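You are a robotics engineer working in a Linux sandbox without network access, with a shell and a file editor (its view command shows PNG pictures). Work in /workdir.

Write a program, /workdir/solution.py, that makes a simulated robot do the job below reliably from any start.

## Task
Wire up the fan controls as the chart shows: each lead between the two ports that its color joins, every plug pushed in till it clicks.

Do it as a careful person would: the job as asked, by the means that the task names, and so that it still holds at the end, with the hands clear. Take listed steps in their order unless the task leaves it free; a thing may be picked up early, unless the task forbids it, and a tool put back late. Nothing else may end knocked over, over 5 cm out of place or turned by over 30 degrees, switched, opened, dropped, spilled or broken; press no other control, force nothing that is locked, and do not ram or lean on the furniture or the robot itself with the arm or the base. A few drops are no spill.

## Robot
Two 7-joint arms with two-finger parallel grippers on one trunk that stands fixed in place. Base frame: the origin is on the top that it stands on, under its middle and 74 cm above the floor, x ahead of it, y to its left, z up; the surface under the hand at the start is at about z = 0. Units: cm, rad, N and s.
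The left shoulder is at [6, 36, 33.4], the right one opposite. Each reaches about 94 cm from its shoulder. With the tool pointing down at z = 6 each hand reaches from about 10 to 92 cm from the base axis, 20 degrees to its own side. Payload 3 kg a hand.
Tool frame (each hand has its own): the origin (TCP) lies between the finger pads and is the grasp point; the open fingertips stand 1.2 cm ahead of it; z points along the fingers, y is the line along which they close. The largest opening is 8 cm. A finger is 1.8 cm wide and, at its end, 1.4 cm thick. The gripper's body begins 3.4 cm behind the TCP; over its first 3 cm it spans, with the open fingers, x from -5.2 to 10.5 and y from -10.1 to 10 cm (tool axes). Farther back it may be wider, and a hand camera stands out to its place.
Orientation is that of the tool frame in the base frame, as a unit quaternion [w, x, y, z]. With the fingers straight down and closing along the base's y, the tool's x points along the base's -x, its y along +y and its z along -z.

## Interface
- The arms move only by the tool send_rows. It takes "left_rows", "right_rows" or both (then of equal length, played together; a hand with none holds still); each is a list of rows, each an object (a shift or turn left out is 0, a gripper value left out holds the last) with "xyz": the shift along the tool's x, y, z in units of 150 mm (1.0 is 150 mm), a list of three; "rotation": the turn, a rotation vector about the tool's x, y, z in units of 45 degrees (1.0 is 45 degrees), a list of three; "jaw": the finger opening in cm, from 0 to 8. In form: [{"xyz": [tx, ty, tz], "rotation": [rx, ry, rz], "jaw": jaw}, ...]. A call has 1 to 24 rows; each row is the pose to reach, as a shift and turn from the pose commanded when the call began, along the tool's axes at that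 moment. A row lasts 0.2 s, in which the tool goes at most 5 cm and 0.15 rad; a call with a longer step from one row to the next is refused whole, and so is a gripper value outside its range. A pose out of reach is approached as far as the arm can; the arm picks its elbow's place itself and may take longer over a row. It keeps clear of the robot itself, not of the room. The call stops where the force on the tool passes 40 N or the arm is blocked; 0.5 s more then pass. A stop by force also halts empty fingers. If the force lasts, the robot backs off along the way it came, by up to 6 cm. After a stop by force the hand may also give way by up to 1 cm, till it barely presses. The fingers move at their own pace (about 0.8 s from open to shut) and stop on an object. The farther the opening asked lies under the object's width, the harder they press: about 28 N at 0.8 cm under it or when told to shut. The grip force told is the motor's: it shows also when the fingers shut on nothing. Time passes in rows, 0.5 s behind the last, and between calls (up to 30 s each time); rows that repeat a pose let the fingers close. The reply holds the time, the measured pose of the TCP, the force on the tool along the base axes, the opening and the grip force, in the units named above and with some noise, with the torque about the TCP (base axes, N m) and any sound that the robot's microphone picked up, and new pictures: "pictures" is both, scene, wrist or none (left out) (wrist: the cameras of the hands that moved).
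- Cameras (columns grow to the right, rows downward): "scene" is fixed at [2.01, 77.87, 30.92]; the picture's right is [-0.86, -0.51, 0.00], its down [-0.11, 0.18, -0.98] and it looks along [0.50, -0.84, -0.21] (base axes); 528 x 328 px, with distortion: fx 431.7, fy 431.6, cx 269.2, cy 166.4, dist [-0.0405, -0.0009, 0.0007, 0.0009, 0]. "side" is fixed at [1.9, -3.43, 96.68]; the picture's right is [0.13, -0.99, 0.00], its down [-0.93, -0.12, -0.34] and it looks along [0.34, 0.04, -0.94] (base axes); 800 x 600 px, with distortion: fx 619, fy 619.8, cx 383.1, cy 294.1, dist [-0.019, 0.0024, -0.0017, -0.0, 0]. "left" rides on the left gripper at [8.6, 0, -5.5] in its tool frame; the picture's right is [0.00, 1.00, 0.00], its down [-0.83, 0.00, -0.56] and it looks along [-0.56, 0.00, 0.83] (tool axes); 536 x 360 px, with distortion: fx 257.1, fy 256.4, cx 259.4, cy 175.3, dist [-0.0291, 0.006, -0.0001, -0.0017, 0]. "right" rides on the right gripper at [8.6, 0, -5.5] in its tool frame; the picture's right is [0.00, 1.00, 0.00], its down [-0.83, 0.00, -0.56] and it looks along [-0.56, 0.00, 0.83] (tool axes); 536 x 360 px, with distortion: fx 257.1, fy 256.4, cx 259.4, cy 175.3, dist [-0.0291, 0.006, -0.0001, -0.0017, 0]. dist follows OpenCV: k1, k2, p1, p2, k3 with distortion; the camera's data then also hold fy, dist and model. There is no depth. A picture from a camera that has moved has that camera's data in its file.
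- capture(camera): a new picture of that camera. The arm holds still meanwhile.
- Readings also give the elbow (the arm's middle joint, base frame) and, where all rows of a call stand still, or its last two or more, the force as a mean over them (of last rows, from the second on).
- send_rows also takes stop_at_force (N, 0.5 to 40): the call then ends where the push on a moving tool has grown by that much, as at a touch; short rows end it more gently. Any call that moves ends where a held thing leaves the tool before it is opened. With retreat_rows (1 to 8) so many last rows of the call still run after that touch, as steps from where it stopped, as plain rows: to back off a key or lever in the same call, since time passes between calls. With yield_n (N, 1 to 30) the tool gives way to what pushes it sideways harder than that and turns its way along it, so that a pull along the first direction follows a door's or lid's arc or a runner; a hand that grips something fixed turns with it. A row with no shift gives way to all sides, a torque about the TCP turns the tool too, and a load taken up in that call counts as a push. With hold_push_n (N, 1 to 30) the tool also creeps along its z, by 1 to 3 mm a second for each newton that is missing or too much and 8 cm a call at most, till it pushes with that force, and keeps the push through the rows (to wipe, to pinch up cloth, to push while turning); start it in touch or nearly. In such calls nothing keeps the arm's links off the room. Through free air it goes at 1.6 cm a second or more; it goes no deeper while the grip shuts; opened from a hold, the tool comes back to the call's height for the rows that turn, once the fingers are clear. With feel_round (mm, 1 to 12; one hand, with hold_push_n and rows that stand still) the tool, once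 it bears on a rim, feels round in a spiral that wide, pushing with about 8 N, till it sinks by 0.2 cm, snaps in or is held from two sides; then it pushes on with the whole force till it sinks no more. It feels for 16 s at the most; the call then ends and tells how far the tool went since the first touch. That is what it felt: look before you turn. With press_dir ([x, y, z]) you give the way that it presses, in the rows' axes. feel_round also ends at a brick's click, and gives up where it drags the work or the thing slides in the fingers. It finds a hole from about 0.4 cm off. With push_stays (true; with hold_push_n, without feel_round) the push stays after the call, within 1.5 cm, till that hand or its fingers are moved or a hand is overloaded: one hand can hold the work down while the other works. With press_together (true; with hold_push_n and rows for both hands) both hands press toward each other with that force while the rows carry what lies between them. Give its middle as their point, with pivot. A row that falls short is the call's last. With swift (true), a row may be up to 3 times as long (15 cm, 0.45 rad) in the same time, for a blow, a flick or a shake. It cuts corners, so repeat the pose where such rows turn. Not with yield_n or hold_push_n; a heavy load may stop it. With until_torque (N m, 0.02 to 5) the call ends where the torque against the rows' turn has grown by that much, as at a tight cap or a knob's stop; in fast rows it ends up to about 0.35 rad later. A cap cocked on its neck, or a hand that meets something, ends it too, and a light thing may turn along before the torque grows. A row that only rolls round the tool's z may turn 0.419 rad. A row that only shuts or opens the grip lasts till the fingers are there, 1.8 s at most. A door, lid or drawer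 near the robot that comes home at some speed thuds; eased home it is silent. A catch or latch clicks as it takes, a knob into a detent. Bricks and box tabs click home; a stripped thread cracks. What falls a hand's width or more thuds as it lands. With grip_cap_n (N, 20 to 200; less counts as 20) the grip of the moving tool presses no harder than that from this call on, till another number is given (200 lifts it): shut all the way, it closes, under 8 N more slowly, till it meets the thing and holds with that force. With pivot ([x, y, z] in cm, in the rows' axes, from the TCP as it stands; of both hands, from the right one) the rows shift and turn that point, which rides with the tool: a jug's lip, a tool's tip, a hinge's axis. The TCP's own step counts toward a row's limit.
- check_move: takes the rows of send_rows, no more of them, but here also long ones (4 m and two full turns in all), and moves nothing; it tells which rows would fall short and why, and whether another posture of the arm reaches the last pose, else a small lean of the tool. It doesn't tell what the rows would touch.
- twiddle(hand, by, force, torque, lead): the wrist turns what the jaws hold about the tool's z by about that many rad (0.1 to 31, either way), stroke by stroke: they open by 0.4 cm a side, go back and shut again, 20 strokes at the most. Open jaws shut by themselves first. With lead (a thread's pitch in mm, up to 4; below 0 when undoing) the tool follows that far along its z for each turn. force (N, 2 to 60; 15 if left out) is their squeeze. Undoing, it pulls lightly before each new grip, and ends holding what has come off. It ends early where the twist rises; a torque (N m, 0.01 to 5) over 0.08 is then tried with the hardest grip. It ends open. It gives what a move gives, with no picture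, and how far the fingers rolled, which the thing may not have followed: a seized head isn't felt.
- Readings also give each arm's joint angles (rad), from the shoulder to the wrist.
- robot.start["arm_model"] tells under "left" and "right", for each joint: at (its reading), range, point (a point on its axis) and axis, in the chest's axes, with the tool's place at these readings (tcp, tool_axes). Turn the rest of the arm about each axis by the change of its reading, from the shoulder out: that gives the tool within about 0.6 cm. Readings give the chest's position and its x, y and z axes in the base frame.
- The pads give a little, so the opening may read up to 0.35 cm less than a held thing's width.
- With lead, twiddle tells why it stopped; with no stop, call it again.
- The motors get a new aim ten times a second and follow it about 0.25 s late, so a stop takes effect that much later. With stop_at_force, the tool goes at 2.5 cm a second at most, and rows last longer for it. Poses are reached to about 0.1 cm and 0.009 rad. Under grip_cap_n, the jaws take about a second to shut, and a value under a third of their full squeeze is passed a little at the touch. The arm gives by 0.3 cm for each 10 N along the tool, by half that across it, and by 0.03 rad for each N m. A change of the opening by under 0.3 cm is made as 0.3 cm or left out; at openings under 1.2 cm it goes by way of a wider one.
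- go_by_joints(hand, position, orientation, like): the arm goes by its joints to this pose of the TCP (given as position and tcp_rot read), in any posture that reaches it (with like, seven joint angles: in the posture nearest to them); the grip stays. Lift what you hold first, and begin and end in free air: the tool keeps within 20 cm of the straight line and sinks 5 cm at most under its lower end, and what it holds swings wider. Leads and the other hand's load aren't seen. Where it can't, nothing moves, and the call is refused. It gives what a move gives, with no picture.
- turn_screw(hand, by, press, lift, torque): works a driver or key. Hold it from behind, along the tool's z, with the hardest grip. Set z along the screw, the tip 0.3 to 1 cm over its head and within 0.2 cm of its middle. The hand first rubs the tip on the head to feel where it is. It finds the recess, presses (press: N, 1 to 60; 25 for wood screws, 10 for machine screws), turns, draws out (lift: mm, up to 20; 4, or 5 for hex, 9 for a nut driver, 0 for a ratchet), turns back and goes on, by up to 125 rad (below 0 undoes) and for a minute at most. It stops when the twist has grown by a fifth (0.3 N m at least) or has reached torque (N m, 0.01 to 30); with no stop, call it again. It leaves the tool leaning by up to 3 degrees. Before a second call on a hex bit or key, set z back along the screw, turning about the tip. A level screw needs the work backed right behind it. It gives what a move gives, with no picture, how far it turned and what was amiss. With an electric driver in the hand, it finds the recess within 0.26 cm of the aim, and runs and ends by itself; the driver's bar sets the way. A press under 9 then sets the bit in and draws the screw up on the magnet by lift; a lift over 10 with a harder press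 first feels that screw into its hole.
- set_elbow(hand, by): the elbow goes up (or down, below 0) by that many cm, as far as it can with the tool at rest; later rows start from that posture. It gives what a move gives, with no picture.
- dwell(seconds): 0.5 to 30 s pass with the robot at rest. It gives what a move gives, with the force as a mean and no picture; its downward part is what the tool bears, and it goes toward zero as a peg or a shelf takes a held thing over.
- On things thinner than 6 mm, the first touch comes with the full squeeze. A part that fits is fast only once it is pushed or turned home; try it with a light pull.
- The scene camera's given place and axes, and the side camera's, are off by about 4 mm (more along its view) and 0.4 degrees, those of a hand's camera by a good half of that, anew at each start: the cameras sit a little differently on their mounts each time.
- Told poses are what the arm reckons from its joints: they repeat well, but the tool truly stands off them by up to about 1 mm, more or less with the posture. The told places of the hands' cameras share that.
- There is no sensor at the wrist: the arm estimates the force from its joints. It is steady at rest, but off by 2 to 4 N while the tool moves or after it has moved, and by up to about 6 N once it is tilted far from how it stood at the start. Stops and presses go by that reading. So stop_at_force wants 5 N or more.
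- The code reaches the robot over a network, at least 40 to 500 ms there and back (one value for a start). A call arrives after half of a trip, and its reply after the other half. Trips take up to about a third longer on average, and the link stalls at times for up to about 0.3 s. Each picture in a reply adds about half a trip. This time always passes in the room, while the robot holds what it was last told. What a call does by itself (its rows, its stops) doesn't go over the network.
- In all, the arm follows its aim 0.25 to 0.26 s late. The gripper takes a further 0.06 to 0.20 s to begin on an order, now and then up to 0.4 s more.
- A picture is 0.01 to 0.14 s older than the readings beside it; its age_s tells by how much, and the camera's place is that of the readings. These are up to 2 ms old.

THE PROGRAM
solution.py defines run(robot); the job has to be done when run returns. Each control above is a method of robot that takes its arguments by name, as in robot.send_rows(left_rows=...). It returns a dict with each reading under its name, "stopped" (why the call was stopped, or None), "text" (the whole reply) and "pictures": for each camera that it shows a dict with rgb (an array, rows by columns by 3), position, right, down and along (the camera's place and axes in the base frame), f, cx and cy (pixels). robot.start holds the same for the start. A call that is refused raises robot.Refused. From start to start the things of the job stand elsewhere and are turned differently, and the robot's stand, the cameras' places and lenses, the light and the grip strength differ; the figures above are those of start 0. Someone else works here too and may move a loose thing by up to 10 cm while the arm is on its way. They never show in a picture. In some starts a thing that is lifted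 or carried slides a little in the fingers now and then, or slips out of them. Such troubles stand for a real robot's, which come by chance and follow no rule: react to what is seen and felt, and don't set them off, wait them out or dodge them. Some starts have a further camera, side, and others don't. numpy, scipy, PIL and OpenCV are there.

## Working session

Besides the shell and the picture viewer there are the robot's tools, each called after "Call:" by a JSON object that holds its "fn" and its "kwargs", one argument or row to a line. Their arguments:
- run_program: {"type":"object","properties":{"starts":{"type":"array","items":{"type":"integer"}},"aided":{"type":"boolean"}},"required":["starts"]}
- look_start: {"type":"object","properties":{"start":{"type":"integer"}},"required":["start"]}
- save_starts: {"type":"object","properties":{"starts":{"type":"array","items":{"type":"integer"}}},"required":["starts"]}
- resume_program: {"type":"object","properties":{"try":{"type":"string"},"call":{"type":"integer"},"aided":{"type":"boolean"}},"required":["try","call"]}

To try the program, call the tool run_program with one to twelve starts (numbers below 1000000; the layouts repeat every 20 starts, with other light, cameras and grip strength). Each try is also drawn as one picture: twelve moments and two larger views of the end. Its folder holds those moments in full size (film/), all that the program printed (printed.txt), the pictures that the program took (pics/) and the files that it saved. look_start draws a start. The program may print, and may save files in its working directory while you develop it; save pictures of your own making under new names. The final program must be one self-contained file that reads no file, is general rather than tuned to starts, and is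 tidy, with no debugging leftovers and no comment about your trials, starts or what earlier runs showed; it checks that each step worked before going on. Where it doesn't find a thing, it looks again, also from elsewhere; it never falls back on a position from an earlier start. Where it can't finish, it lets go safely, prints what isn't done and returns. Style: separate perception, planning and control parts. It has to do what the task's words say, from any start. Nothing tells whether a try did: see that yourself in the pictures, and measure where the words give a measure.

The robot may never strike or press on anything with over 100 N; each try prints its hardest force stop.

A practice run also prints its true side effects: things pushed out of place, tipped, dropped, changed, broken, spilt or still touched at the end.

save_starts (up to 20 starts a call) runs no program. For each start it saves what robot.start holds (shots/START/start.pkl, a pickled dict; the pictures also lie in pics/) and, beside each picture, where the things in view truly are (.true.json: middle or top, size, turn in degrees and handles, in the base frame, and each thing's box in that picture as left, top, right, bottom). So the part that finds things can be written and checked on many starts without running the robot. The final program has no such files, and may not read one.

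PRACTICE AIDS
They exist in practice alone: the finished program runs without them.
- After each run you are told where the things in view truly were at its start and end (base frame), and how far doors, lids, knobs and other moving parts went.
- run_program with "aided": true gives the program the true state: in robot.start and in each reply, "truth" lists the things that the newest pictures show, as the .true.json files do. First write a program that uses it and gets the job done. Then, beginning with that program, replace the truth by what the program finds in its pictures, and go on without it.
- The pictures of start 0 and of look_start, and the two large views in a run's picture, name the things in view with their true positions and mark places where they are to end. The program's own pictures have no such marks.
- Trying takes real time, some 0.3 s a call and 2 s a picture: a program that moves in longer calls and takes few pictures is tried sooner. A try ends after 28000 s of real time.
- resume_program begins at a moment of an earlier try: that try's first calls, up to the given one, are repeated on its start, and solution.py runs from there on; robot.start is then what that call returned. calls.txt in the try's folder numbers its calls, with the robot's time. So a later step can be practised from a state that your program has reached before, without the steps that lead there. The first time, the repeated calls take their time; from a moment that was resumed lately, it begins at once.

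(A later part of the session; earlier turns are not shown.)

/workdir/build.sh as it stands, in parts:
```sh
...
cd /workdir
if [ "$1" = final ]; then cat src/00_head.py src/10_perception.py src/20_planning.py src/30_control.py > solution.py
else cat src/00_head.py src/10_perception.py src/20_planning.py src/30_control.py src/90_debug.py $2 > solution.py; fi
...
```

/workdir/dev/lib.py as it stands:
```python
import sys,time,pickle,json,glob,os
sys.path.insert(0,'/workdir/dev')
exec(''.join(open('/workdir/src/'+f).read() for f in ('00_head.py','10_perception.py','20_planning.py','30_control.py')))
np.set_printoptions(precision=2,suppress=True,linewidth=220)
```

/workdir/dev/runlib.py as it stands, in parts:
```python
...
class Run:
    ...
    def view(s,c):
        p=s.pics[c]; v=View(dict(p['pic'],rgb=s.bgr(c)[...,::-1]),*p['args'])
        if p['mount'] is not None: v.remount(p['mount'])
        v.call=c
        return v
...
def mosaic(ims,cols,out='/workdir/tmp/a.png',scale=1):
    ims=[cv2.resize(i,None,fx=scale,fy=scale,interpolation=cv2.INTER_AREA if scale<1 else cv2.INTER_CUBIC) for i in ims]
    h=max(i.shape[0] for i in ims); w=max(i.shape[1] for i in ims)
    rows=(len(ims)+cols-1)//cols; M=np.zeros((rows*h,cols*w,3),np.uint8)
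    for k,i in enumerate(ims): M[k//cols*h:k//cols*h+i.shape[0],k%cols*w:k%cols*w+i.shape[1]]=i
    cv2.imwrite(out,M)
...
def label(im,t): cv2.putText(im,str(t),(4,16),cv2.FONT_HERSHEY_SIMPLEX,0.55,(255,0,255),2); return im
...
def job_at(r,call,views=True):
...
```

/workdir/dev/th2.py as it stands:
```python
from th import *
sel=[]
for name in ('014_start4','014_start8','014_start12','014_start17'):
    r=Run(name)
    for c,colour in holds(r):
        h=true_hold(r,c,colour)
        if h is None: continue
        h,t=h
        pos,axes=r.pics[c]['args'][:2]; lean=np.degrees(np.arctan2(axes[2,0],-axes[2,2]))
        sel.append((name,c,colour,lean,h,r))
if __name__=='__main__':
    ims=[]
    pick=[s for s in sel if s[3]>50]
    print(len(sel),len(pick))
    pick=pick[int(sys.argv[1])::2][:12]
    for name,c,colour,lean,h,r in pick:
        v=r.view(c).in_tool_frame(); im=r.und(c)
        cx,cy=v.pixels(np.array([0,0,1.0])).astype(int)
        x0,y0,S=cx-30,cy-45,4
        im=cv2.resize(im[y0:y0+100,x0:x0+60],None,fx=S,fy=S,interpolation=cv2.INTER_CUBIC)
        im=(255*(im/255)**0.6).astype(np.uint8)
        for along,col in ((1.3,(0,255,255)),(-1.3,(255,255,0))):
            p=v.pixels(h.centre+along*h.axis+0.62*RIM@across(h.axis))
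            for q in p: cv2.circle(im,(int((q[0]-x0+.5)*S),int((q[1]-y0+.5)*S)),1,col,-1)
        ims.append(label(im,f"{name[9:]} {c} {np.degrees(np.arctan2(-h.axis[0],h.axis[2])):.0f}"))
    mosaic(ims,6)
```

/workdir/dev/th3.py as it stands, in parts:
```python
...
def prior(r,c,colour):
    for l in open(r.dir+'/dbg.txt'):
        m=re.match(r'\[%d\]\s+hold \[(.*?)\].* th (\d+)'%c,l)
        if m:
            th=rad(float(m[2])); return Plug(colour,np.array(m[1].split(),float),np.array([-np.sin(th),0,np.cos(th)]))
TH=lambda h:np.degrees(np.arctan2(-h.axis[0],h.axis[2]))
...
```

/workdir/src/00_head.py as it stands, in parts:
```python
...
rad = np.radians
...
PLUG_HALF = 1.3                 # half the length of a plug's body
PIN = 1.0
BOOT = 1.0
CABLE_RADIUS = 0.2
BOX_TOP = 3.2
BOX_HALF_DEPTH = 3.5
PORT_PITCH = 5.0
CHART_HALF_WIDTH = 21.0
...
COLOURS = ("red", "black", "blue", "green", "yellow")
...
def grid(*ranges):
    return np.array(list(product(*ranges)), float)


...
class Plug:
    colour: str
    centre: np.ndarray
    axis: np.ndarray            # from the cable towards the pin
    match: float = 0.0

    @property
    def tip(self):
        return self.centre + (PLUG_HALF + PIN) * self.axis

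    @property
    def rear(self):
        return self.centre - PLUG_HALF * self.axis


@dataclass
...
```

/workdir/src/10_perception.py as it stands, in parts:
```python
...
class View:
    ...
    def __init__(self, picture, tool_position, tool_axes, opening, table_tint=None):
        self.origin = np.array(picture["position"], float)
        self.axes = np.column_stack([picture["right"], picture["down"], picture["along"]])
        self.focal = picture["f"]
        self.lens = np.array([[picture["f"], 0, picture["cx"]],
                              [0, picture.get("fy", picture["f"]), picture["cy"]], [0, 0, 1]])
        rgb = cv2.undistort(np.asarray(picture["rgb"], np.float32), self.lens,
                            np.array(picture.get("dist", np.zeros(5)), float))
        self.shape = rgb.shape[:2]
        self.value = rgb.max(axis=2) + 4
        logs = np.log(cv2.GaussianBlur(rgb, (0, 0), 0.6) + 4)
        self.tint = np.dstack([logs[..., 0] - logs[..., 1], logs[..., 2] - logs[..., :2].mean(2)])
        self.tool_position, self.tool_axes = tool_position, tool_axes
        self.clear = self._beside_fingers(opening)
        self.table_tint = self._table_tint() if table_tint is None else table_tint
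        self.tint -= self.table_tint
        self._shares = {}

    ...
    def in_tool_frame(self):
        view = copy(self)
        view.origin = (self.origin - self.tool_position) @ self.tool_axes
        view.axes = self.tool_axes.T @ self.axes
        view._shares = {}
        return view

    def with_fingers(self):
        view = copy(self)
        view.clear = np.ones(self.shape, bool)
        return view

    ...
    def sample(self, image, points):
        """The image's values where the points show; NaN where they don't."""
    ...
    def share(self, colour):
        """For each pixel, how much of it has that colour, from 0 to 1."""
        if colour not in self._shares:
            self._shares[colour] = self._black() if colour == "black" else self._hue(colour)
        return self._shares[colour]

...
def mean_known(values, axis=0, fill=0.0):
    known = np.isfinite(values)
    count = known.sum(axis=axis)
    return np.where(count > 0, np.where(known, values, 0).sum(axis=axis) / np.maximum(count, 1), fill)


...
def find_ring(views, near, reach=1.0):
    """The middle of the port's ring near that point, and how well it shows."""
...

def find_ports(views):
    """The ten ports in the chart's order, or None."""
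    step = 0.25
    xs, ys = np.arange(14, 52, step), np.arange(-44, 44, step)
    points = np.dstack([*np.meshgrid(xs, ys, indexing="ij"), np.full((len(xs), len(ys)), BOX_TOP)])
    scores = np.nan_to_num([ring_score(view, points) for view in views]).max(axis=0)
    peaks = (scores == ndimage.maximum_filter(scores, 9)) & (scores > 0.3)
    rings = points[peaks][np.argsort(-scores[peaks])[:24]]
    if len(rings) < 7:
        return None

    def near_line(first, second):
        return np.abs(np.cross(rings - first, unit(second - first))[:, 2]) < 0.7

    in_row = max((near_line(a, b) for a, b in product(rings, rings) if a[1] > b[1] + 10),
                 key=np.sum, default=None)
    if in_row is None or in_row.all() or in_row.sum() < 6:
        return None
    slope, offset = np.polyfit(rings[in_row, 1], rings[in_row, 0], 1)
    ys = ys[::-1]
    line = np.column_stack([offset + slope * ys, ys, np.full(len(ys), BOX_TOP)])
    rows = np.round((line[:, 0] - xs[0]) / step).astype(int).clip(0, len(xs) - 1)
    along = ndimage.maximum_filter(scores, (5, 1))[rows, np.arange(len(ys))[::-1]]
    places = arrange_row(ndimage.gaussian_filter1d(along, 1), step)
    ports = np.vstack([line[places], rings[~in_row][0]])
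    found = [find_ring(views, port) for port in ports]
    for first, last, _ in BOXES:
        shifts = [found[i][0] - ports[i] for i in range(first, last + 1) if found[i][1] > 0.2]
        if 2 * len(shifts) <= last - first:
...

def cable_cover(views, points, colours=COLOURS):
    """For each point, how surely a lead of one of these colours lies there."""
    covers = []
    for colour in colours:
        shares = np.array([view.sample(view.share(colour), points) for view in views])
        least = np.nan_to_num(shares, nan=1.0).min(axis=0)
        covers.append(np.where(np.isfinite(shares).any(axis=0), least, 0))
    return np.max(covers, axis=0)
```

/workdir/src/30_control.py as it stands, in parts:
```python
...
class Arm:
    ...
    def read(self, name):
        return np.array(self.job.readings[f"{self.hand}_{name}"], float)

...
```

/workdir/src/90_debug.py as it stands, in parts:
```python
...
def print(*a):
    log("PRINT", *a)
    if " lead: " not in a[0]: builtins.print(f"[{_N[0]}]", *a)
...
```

View /workdir/tmp/a.png

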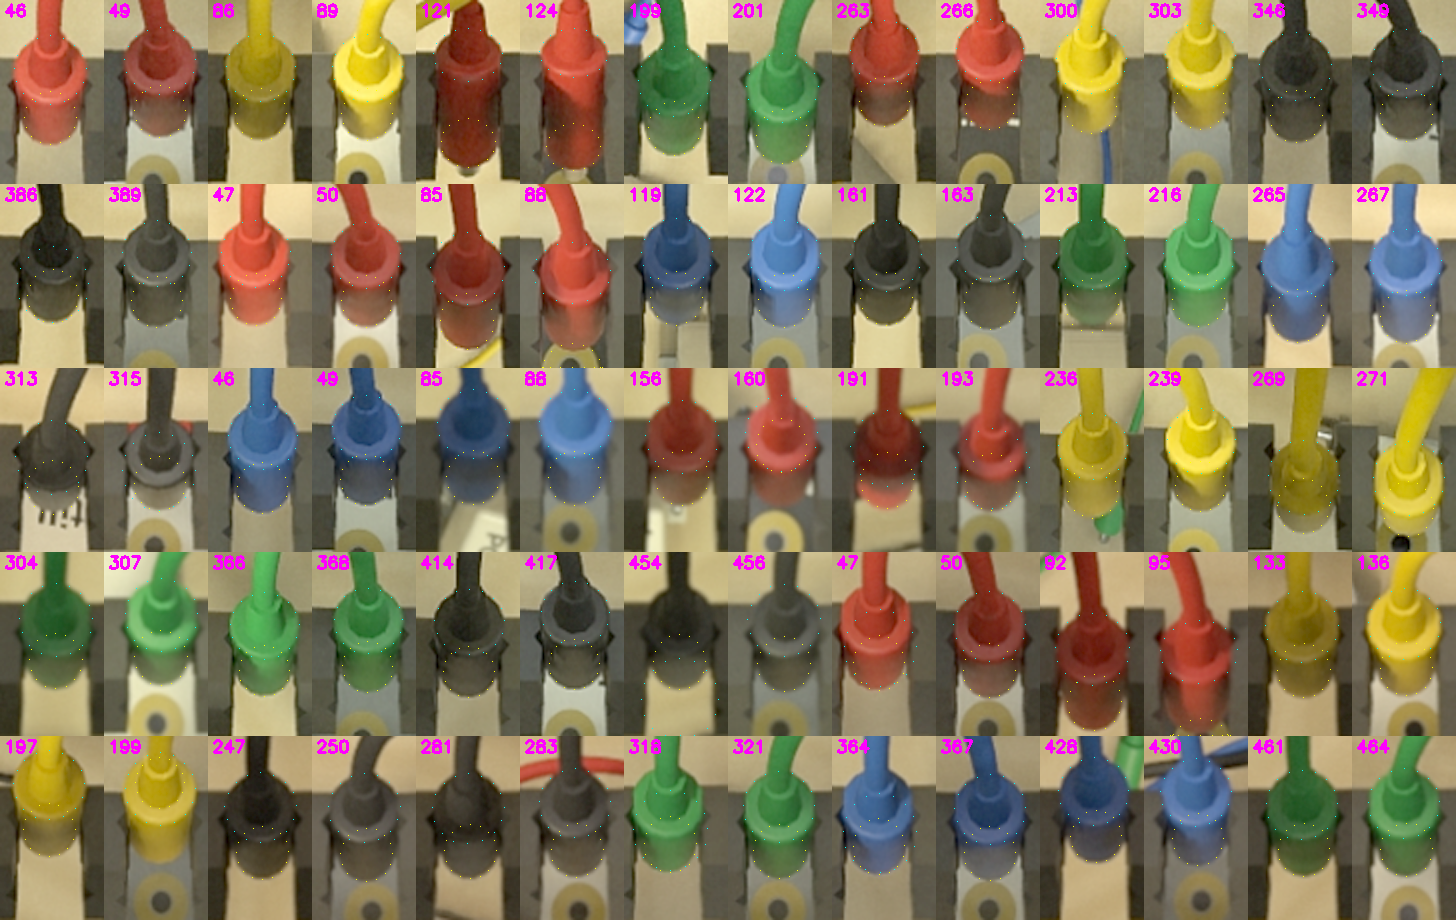

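```bash
cd /workdir/dev && cat > th4.py <<'E'
from th2 import *
from th3 import prior,TH
R_REAR,R_FRONT,FRONT=0.62,0.55,1.25
def find_held(views, guess, rgbs, mode):
    views = [v.in_tool_frame().with_fingers() for v in views]
    lights = [cv2.GaussianBlur(np.sqrt(rgb), (0, 0), 0.7) for rgb in rgbs]
    front = rad(np.linspace(-65, 65, 13))
    rear = rad(np.concatenate([np.linspace(-140, -70, 8), np.linspace(-55, 55, 9), np.linspace(70, 140, 8)]))
    angles = np.concatenate([front, rear])
    along = np.where(np.arange(len(angles)) < len(front), FRONT, -PLUG_HALF)
    radius = np.where(along > 0, R_FRONT, R_REAR)
    weight = np.where(along > 0, 0.4 / len(front), 0.6 / len(rear))
    first = np.array([0, 0, 0, np.arctan2(-guess.axis[0], guess.axis[2])])
    pivot = guess.centre - 0.5 * guess.axis
    def place(values):
        angle = values[..., 3]
        axis = np.stack([-np.sin(angle), 0 * angle, np.cos(angle)], axis=-1)
        return pivot + values[..., :3] @ [guess.axis, Y, np.cross(Y, guess.axis)] + 0.5 * axis, axis
    def scores(values):
        centre, axis = place(values)
        out = np.cos(angles)[:, None] * np.cross(axis, Y)[:, None] + np.sin(angles)[:, None] * Y
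        rims = centre[:, None] + along[:, None] * axis[:, None] + radius[:, None] * out
        steps = np.array([np.linalg.norm(view.sample(light, rims + 0.045 * out) - view.sample(light, rims - 0.045 * out), axis=-1) for view,light in zip(views,lights)])
        step = np.nan_to_num(steps); s=step/(step+G0)
        s = s.min(axis=0) if mode=='min' else s.mean(axis=0) if mode=='mean' else np.sqrt(s.prod(axis=0))
        return s @ weight
    def cost(values):
        return (((values - first) / PRIOR) ** 2).sum(axis=1) ** 0.5 * K + (values[:,3]<rad(58))
    best = first
    for k, (a, y, b, t) in enumerate((((-0.4, 0, 0.4), (-0.04, 0.04), np.arange(-0.8, 0.81, 0.04), np.arange(-20, 41, 1.2)),
                       (np.arange(-0.3, 0.31, 0.1), np.arange(-0.075, 0.08, 0.025), np.arange(-0.12, 0.13, 0.02), np.arange(-2, 2.1, 0.5)))):
        tries = best + grid(a, y, b, rad(t))
        s = scores(tries)
        i = (s - cost(tries)).argmax(); best = tries[i]
    return Plug(guess.colour, *place(best), s[i]), best
G0=1.0; PRIOR=np.array([0.3,0.1,0.15,rad(6)]); K=0.01
if __name__=='__main__':
  for mode,G0,K in (('min',1,0.01),('geo',1,0.01),('geo',0.6,0.01),('geo',1,0.02),('mean',1,0.02)):
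    E=[]; print(mode,G0,K)
    for a,(name,c,colour,lean,h,r) in zip(sel,sel[1:]):
        if lean<50 or a[3]>50: continue
        g=prior(r,c,colour)
        f,best=find_held([r.view(a[1]),r.view(c)],g,[r.und(k).astype(np.float32) for k in (a[1],c)],mode)
        n=np.cross(Y,h.axis)
        e=[(f.centre-h.centre)@h.axis,(f.centre-h.centre)@n,TH(f)-TH(h),(f.tip-h.tip)@n,(g.tip-h.tip)@n,f.match]
        E.append(e)
        if abs(e[2]-0.8)>2.5 or abs(e[3])>0.25: print('  ',name[9:],c,colour[:3],np.array(e),'th %.0f'%TH(f))
    E=np.array(E); print(len(E),np.median(E,axis=0),1.48*np.median(abs(E-np.median(E,axis=0)),axis=0),E[:,-1].min())
E
python th4.py
```

```text
min 1 0.01
   4 124 red [-0.1  -0.09 -3.11  0.04  0.83  0.7 ] th 95
   8 163 bla [ -0.04  -0.35 -14.72   0.24   0.12   0.68] th 62
   8 315 bla [ -0.14   0.   -11.12   0.45   0.45   0.64] th 67
   12 307 gre [  0.14  -0.23 -10.35   0.18  -0.13   0.71] th 63
   12 456 bla [ 0.41  0.   -9.22  0.37  0.06  0.64] th 64
   17 50 red [  0.13   0.43 -14.64   1.01  -0.01   0.47] th 58
35 [ 0.    0.    0.47 -0.    0.04  0.67] [0.11 0.06 1.28 0.06 0.07 0.05] 0.4661331322101447
geo 1 0.01
   4 124 red [-0.02 -0.01 -2.41  0.09  0.83  0.76] th 96
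   8 163 bla [  0.25  -0.26 -14.72   0.32   0.12   0.73] th 62
   8 315 bla [ -0.14   0.   -10.92   0.44   0.45   0.7 ] th 67
   12 49 blu [ 0.08 -0.06 -1.83  0.02  0.12  0.66] th 74
   12 307 gre [  0.14  -0.23 -10.35   0.18  -0.13   0.74] th 63
   12 456 bla [ 0.41  0.   -9.22  0.37  0.06  0.69] th 64
35 [0.01 0.   0.47 0.   0.04 0.72] [0.1  0.06 1.28 0.08 0.07 0.05] 0.5448586880518841
geo 0.6 0.01
   4 124 red [-0.1  -0.08 -3.41  0.05  0.83  0.84] th 95
   8 315 bla [ -0.04   0.03 -10.42   0.44   0.45   0.79] th 68
   12 456 bla [ 0.41  0.   -9.22  0.37  0.06  0.77] th 64
   17 50 red [  0.24   0.4  -11.64   0.87  -0.01   0.66] th 61
35 [0.01 0.02 0.43 0.01 0.04 0.8 ] [0.09 0.05 1.05 0.09 0.07 0.04] 0.6625473785950587
geo 1 0.02
   4 124 red [-0.18 -0.14 -3.81  0.01  0.83  0.76] th 95
   8 315 bla [ -0.14   0.   -10.92   0.44   0.45   0.7 ] th 67
35 [0.01 0.01 0.47 0.   0.04 0.72] [0.09 0.05 1.06 0.07 0.07 0.05] 0.5402505950836035
mean 1 0.02
   4 124 red [-0.18 -0.14 -3.81  0.01  0.83  0.76] th 95
   8 163 bla [-0.06 -0.08 -2.22  0.01  0.12  0.71] th 75
   8 315 bla [  0.15   0.11 -10.42   0.52   0.45   0.7 ] th 68
   12 49 blu [ 0.17 -0.01 -1.83  0.06  0.12  0.67] th 74
35 [ 0.01 -0.01  0.34  0.    0.04  0.71] [0.09 0.06 0.84 0.08 0.07 0.04] 0.588881837936548
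```

```bash
cd /workdir/dev && cat data.py | head -40; cat > tw.py <<'E'
from runlib import *
def ortho(views,colour,step=0.12):
    xs,ys=np.arange(28,64,step),np.arange(-42,36,step)
    pts=np.dstack([*np.meshgrid(xs,ys,indexing='ij'),np.full((len(xs),len(ys)),0.3)])
    return mean_known(np.array([v.sample(v.share(colour),pts) for v in views])),xs,ys
ims=[]
for name in ('014_start4','014_start8','014_start17'):
    r=Run(name); c=min(r.states); j=job_at(r,c)
    im=None; s=''
    for colour,col in zip(COLOURS,((0,0,255),(160,160,160),(255,80,0),(0,220,0),(0,230,230))):
        m,xs,ys=ortho(j.scene.views,colour)
        if im is None: im=np.zeros(m.shape+(3,))
        im+=m[...,None]*col
        for th in (0.2,0.3,0.45):
            lab,_=ndimage.label(m>th,np.ones((3,3)))
            L=[lab[int((p.centre[0]-28)/.12),int((p.centre[1]+42)/.12)] for p in j.scene.plugs if p.colour==colour]
            s+=('W' if len(L)==2 and L[0]==L[1] else '-')
        s+=colour+' '
    print(name,s); ims.append(np.clip(im,0,255).astype(np.uint8)[::-1,::-1][60:])
mosaic(ims,1,scale=1.6)
E
python tw.py
```

```text
import pickle,glob,numpy as np
def load(run='011'):
    out={}
    for f in sorted(glob.glob(f'/workdir/runs/{run}_start*/log.pkl'),key=lambda f:int(f.split('start')[1].split('/')[0])):
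        out[int(f.split('start')[1].split('/')[0])]=pickle.load(open(f,'rb'))
    return out
014_start4 ---red WW-black WWWblue WWWgreen WWWyellow 
014_start8 WWWred ---black WW-blue WWWgreen WWWyellow 
014_start17 WWWred ---black WWWblue WWWgreen WWWyellow 
```

View /workdir/tmp/a.png

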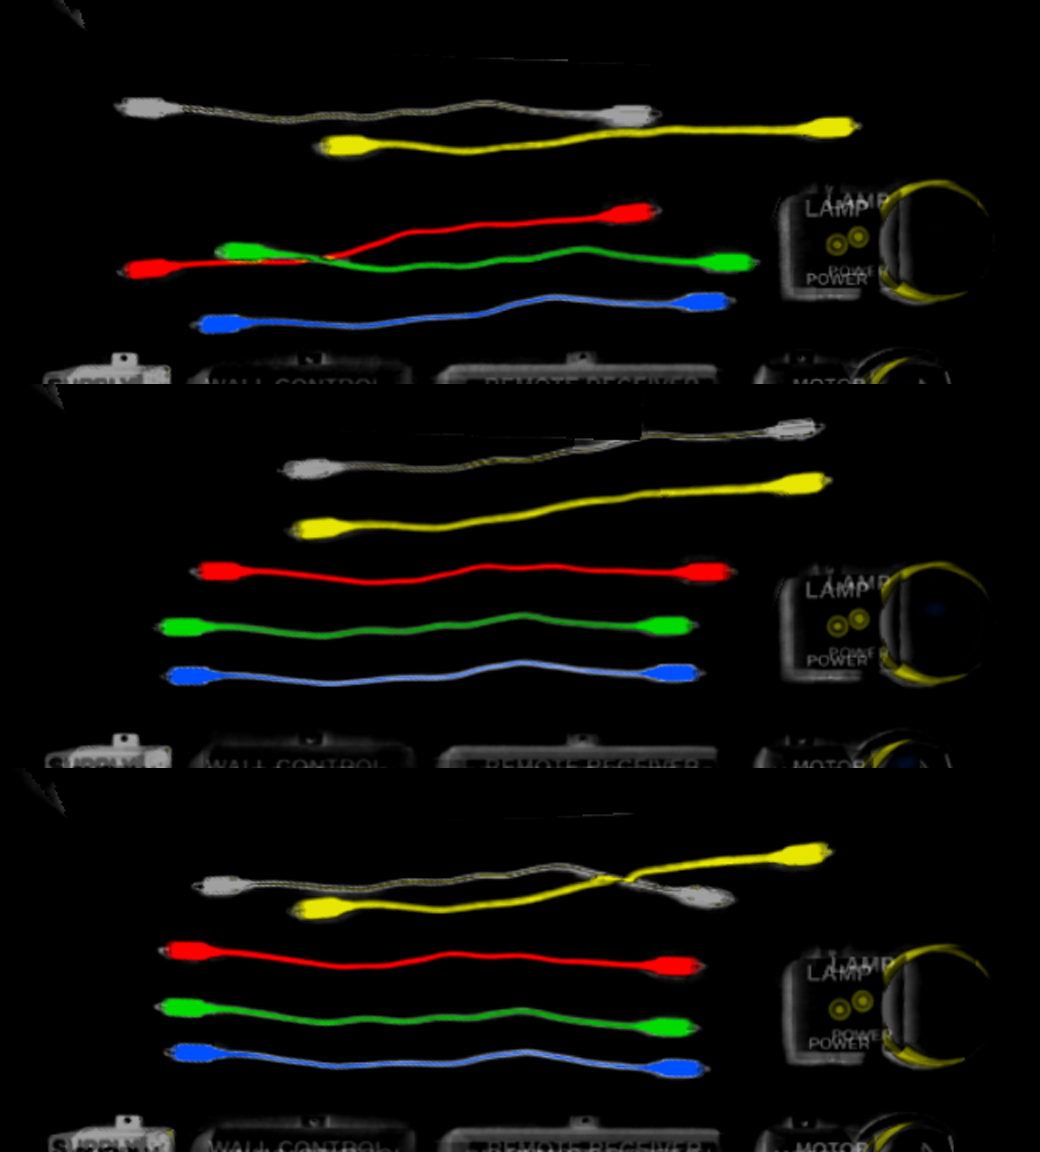

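```bash
cd /workdir && cp -r src tmp/src_v14 && python - <<'E'
import re
def sub(path, old, new, count=1):
    s=open(path).read()
    assert old in s, (path, old[:60])
    open(path,'w').write(s.replace(old,new,count))
H='src/00_head.py'; P='src/10_perception.py'; L='src/20_planning.py'
sub(H,'PIN = 1.0\n','PIN = 0.9\n')
sub(H,'BOX_TOP = 3.2\n','BOX_TOP = 3.2\nPORT_TOP = 3.4\n')
sub(H,'''    @property
    def rear(self):
        return self.centre - PLUG_HALF * self.axis
''','''    @property
    def rear(self):
        return self.centre - PLUG_HALF * self.axis

    @property
    def slant(self):
        """For a plug in the tool's frame, its angle to the fingers."""
        return np.arctan2(-self.axis[0], self.axis[2])
''')
sub(P,'np.full((len(xs), len(ys)), BOX_TOP)])','np.full((len(xs), len(ys)), PORT_TOP)])')
sub(P,'ys, np.full(len(ys), BOX_TOP)])','ys, np.full(len(ys), PORT_TOP)])')
sub(P,'''        self.shape = rgb.shape[:2]
''','''        self.shape = rgb.shape[:2]
        self.soft = cv2.GaussianBlur(np.sqrt(np.maximum(rgb, 0)), (0, 0), 0.7)
''')
sub(P,'''def find_ports(views):''','''def shows_empty(views, port):
    """Whether the port's hole is plain to see in any of the views."""
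    return any(find_ring([view], port, 0.4)[1] > 0.55 for view in views)


def find_ports(views):''')
sub(P,'''def cable_cover(''','''def find_held(views, guess):
    """The plug between the fingers, in the tool's frame, from the edges of its two rims.

    The views differ in their background, so only the plug's edges show in all of them.
    """
    views = [view.in_tool_frame().with_fingers() for view in views]
    front, flank = np.linspace(-65, 65, 13), np.linspace(70, 140, 8)
    angles = rad(np.concatenate([front, -flank, np.linspace(-55, 55, 9), flank]))[:, None]
    in_front = np.arange(len(angles))[:, None] < len(front)
    along, radius = np.where(in_front, 1.25, -PLUG_HALF), np.where(in_front, 0.55, 0.62)
    weights = np.where(in_front, 0.4 / len(front), 0.6 / (len(angles) - len(front)))[:, 0]
    ways = np.array([guess.axis, Y, np.cross(Y, guess.axis)])

    def best_of(changes):
        slants = guess.slant + changes[:, 3]
        axes = np.column_stack([-np.sin(slants), 0 * slants, np.cos(slants)])
        centres = guess.centre + changes[:, :3] @ ways + 0.5 * (axes - guess.axis)
        outward = np.cos(angles) * np.cross(axes, Y)[:, None] + np.sin(angles) * Y
        rims = centres[:, None] + along * axes[:, None] + radius * outward
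        steps = np.nan_to_num([np.linalg.norm(view.sample(view.soft, rims + 0.045 * outward)
                                              - view.sample(view.soft, rims - 0.045 * outward), axis=-1)
                               for view in views])
        matches = (steps / (steps + 1)).prod(axis=0) ** (1 / len(views)) @ weights
        doubts = 0.02 * np.linalg.norm(changes / (0.3, 0.1, 0.15, rad(6)), axis=1) + (slants < rad(58))
        best = (matches - doubts).argmax()
        return changes[best], Plug(guess.colour, centres[best], axes[best], matches[best])

    change, _ = best_of(grid((-0.4, 0, 0.4), (-0.04, 0.04), np.arange(-0.8, 0.81, 0.04),
                             rad(np.arange(-20, 41, 1.2))))
    fine = np.arange(-3, 4)
    return best_of(change + grid(0.1 * fine, 0.025 * fine, 0.02 * fine, rad(0.5 * fine)))[1]


def shows_whole(views, first, second):
    """Whether the lead between two loose plugs shows in one piece: nothing lies across it."""
    step, corner = 0.12, np.minimum(first.centre, second.centre)[:2] - 12
    far = np.maximum(first.centre, second.centre)[:2] + 12
    xs, ys = (np.arange(low, high, step) for low, high in zip(corner, far))
    points = np.dstack([*np.meshgrid(xs, ys, indexing="ij"), np.full((len(xs), len(ys)), 0.3)])
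    shares = mean_known(np.array([view.sample(view.share(first.colour), points) for view in views]))
    labels, _ = ndimage.label(shares > 0.25, np.ones((3, 3)))
    ends = [labels[tuple(((plug.centre[:2] - corner) / step).astype(int))] for plug in (first, second)]
    return ends[0] == ends[1] != 0


def cable_cover(''')
E
cd dev && cat > te.py <<'E'
from runlib import *
F=[];Em=[]
for name in ('014_start4','014_start8','014_start12','014_start17'):
    r=Run(name)
    for c in sorted(r.states)[:13:2]:
        j=job_at(r,c); s=j.scene
        for i,p in enumerate(s.ports):
            p=p+[0.05,0,0.2]
            sc=max(find_ring([v],p,0.4)[1] for v in s.views)
            seat=Plug(s.wiring[i],p+1.3*Z,-Z)
            col=np.nanmean([np.nanmean(v.sample(v.share(s.wiring[i]),p+np.array([1.3,2,2.6])[:,None]*Z)) for v in s.views])
            (F if i in s.filled else Em).append((round(float(sc),2),round(float(col),2),name[9:],c,i))
print(sorted(F)[-6:]); print(sorted(Em)[:8]); print(sorted(F,key=lambda f:f[1])[:8]); print(sorted(Em,key=lambda f:-f[1])[:5])
E
python te.py 2>/dev/null
```

```text
[(0.81, 1.0, '8', 191, 5), (0.83, 0.66, '17', 418, 5), (0.83, 0.98, '8', 303, 5), (0.84, 1.0, '17', 271, 5), (0.85, 1.0, '4', 442, 5), (0.9, 1.0, '17', 341, 5)]
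[(0.69, 0.0, '12', 126, 0), (0.7, 0.0, '8', 36, 0), (0.76, 0.0, '17', 36, 0), (0.76, 0.0, '4', 250, 0), (0.8, 0.0, '4', 112, 0), (0.81, 0.0, '4', 36, 0), (0.83, 0.0, '12', 36, 0), (1.05, 0.0, '4', 323, 2)]
[(0.67, 0.61, '4', 422, 2), (0.77, 0.65, '4', 442, 2), (0.83, 0.66, '17', 418, 5), (0.17, 0.67, '8', 239, 4), (0.18, 0.7, '8', 303, 4), (0.24, 0.75, '12', 403, 8), (0.39, 0.77, '17', 341, 1), (0.23, 0.92, '17', 388, 1)]
[(1.3, 0.25, '17', 388, 4), (1.3, 0.15, '8', 108, 7), (1.3, 0.15, '8', 151, 7), (1.3, 0.15, '8', 191, 7), (1.3, 0.15, '8', 239, 7)]
```

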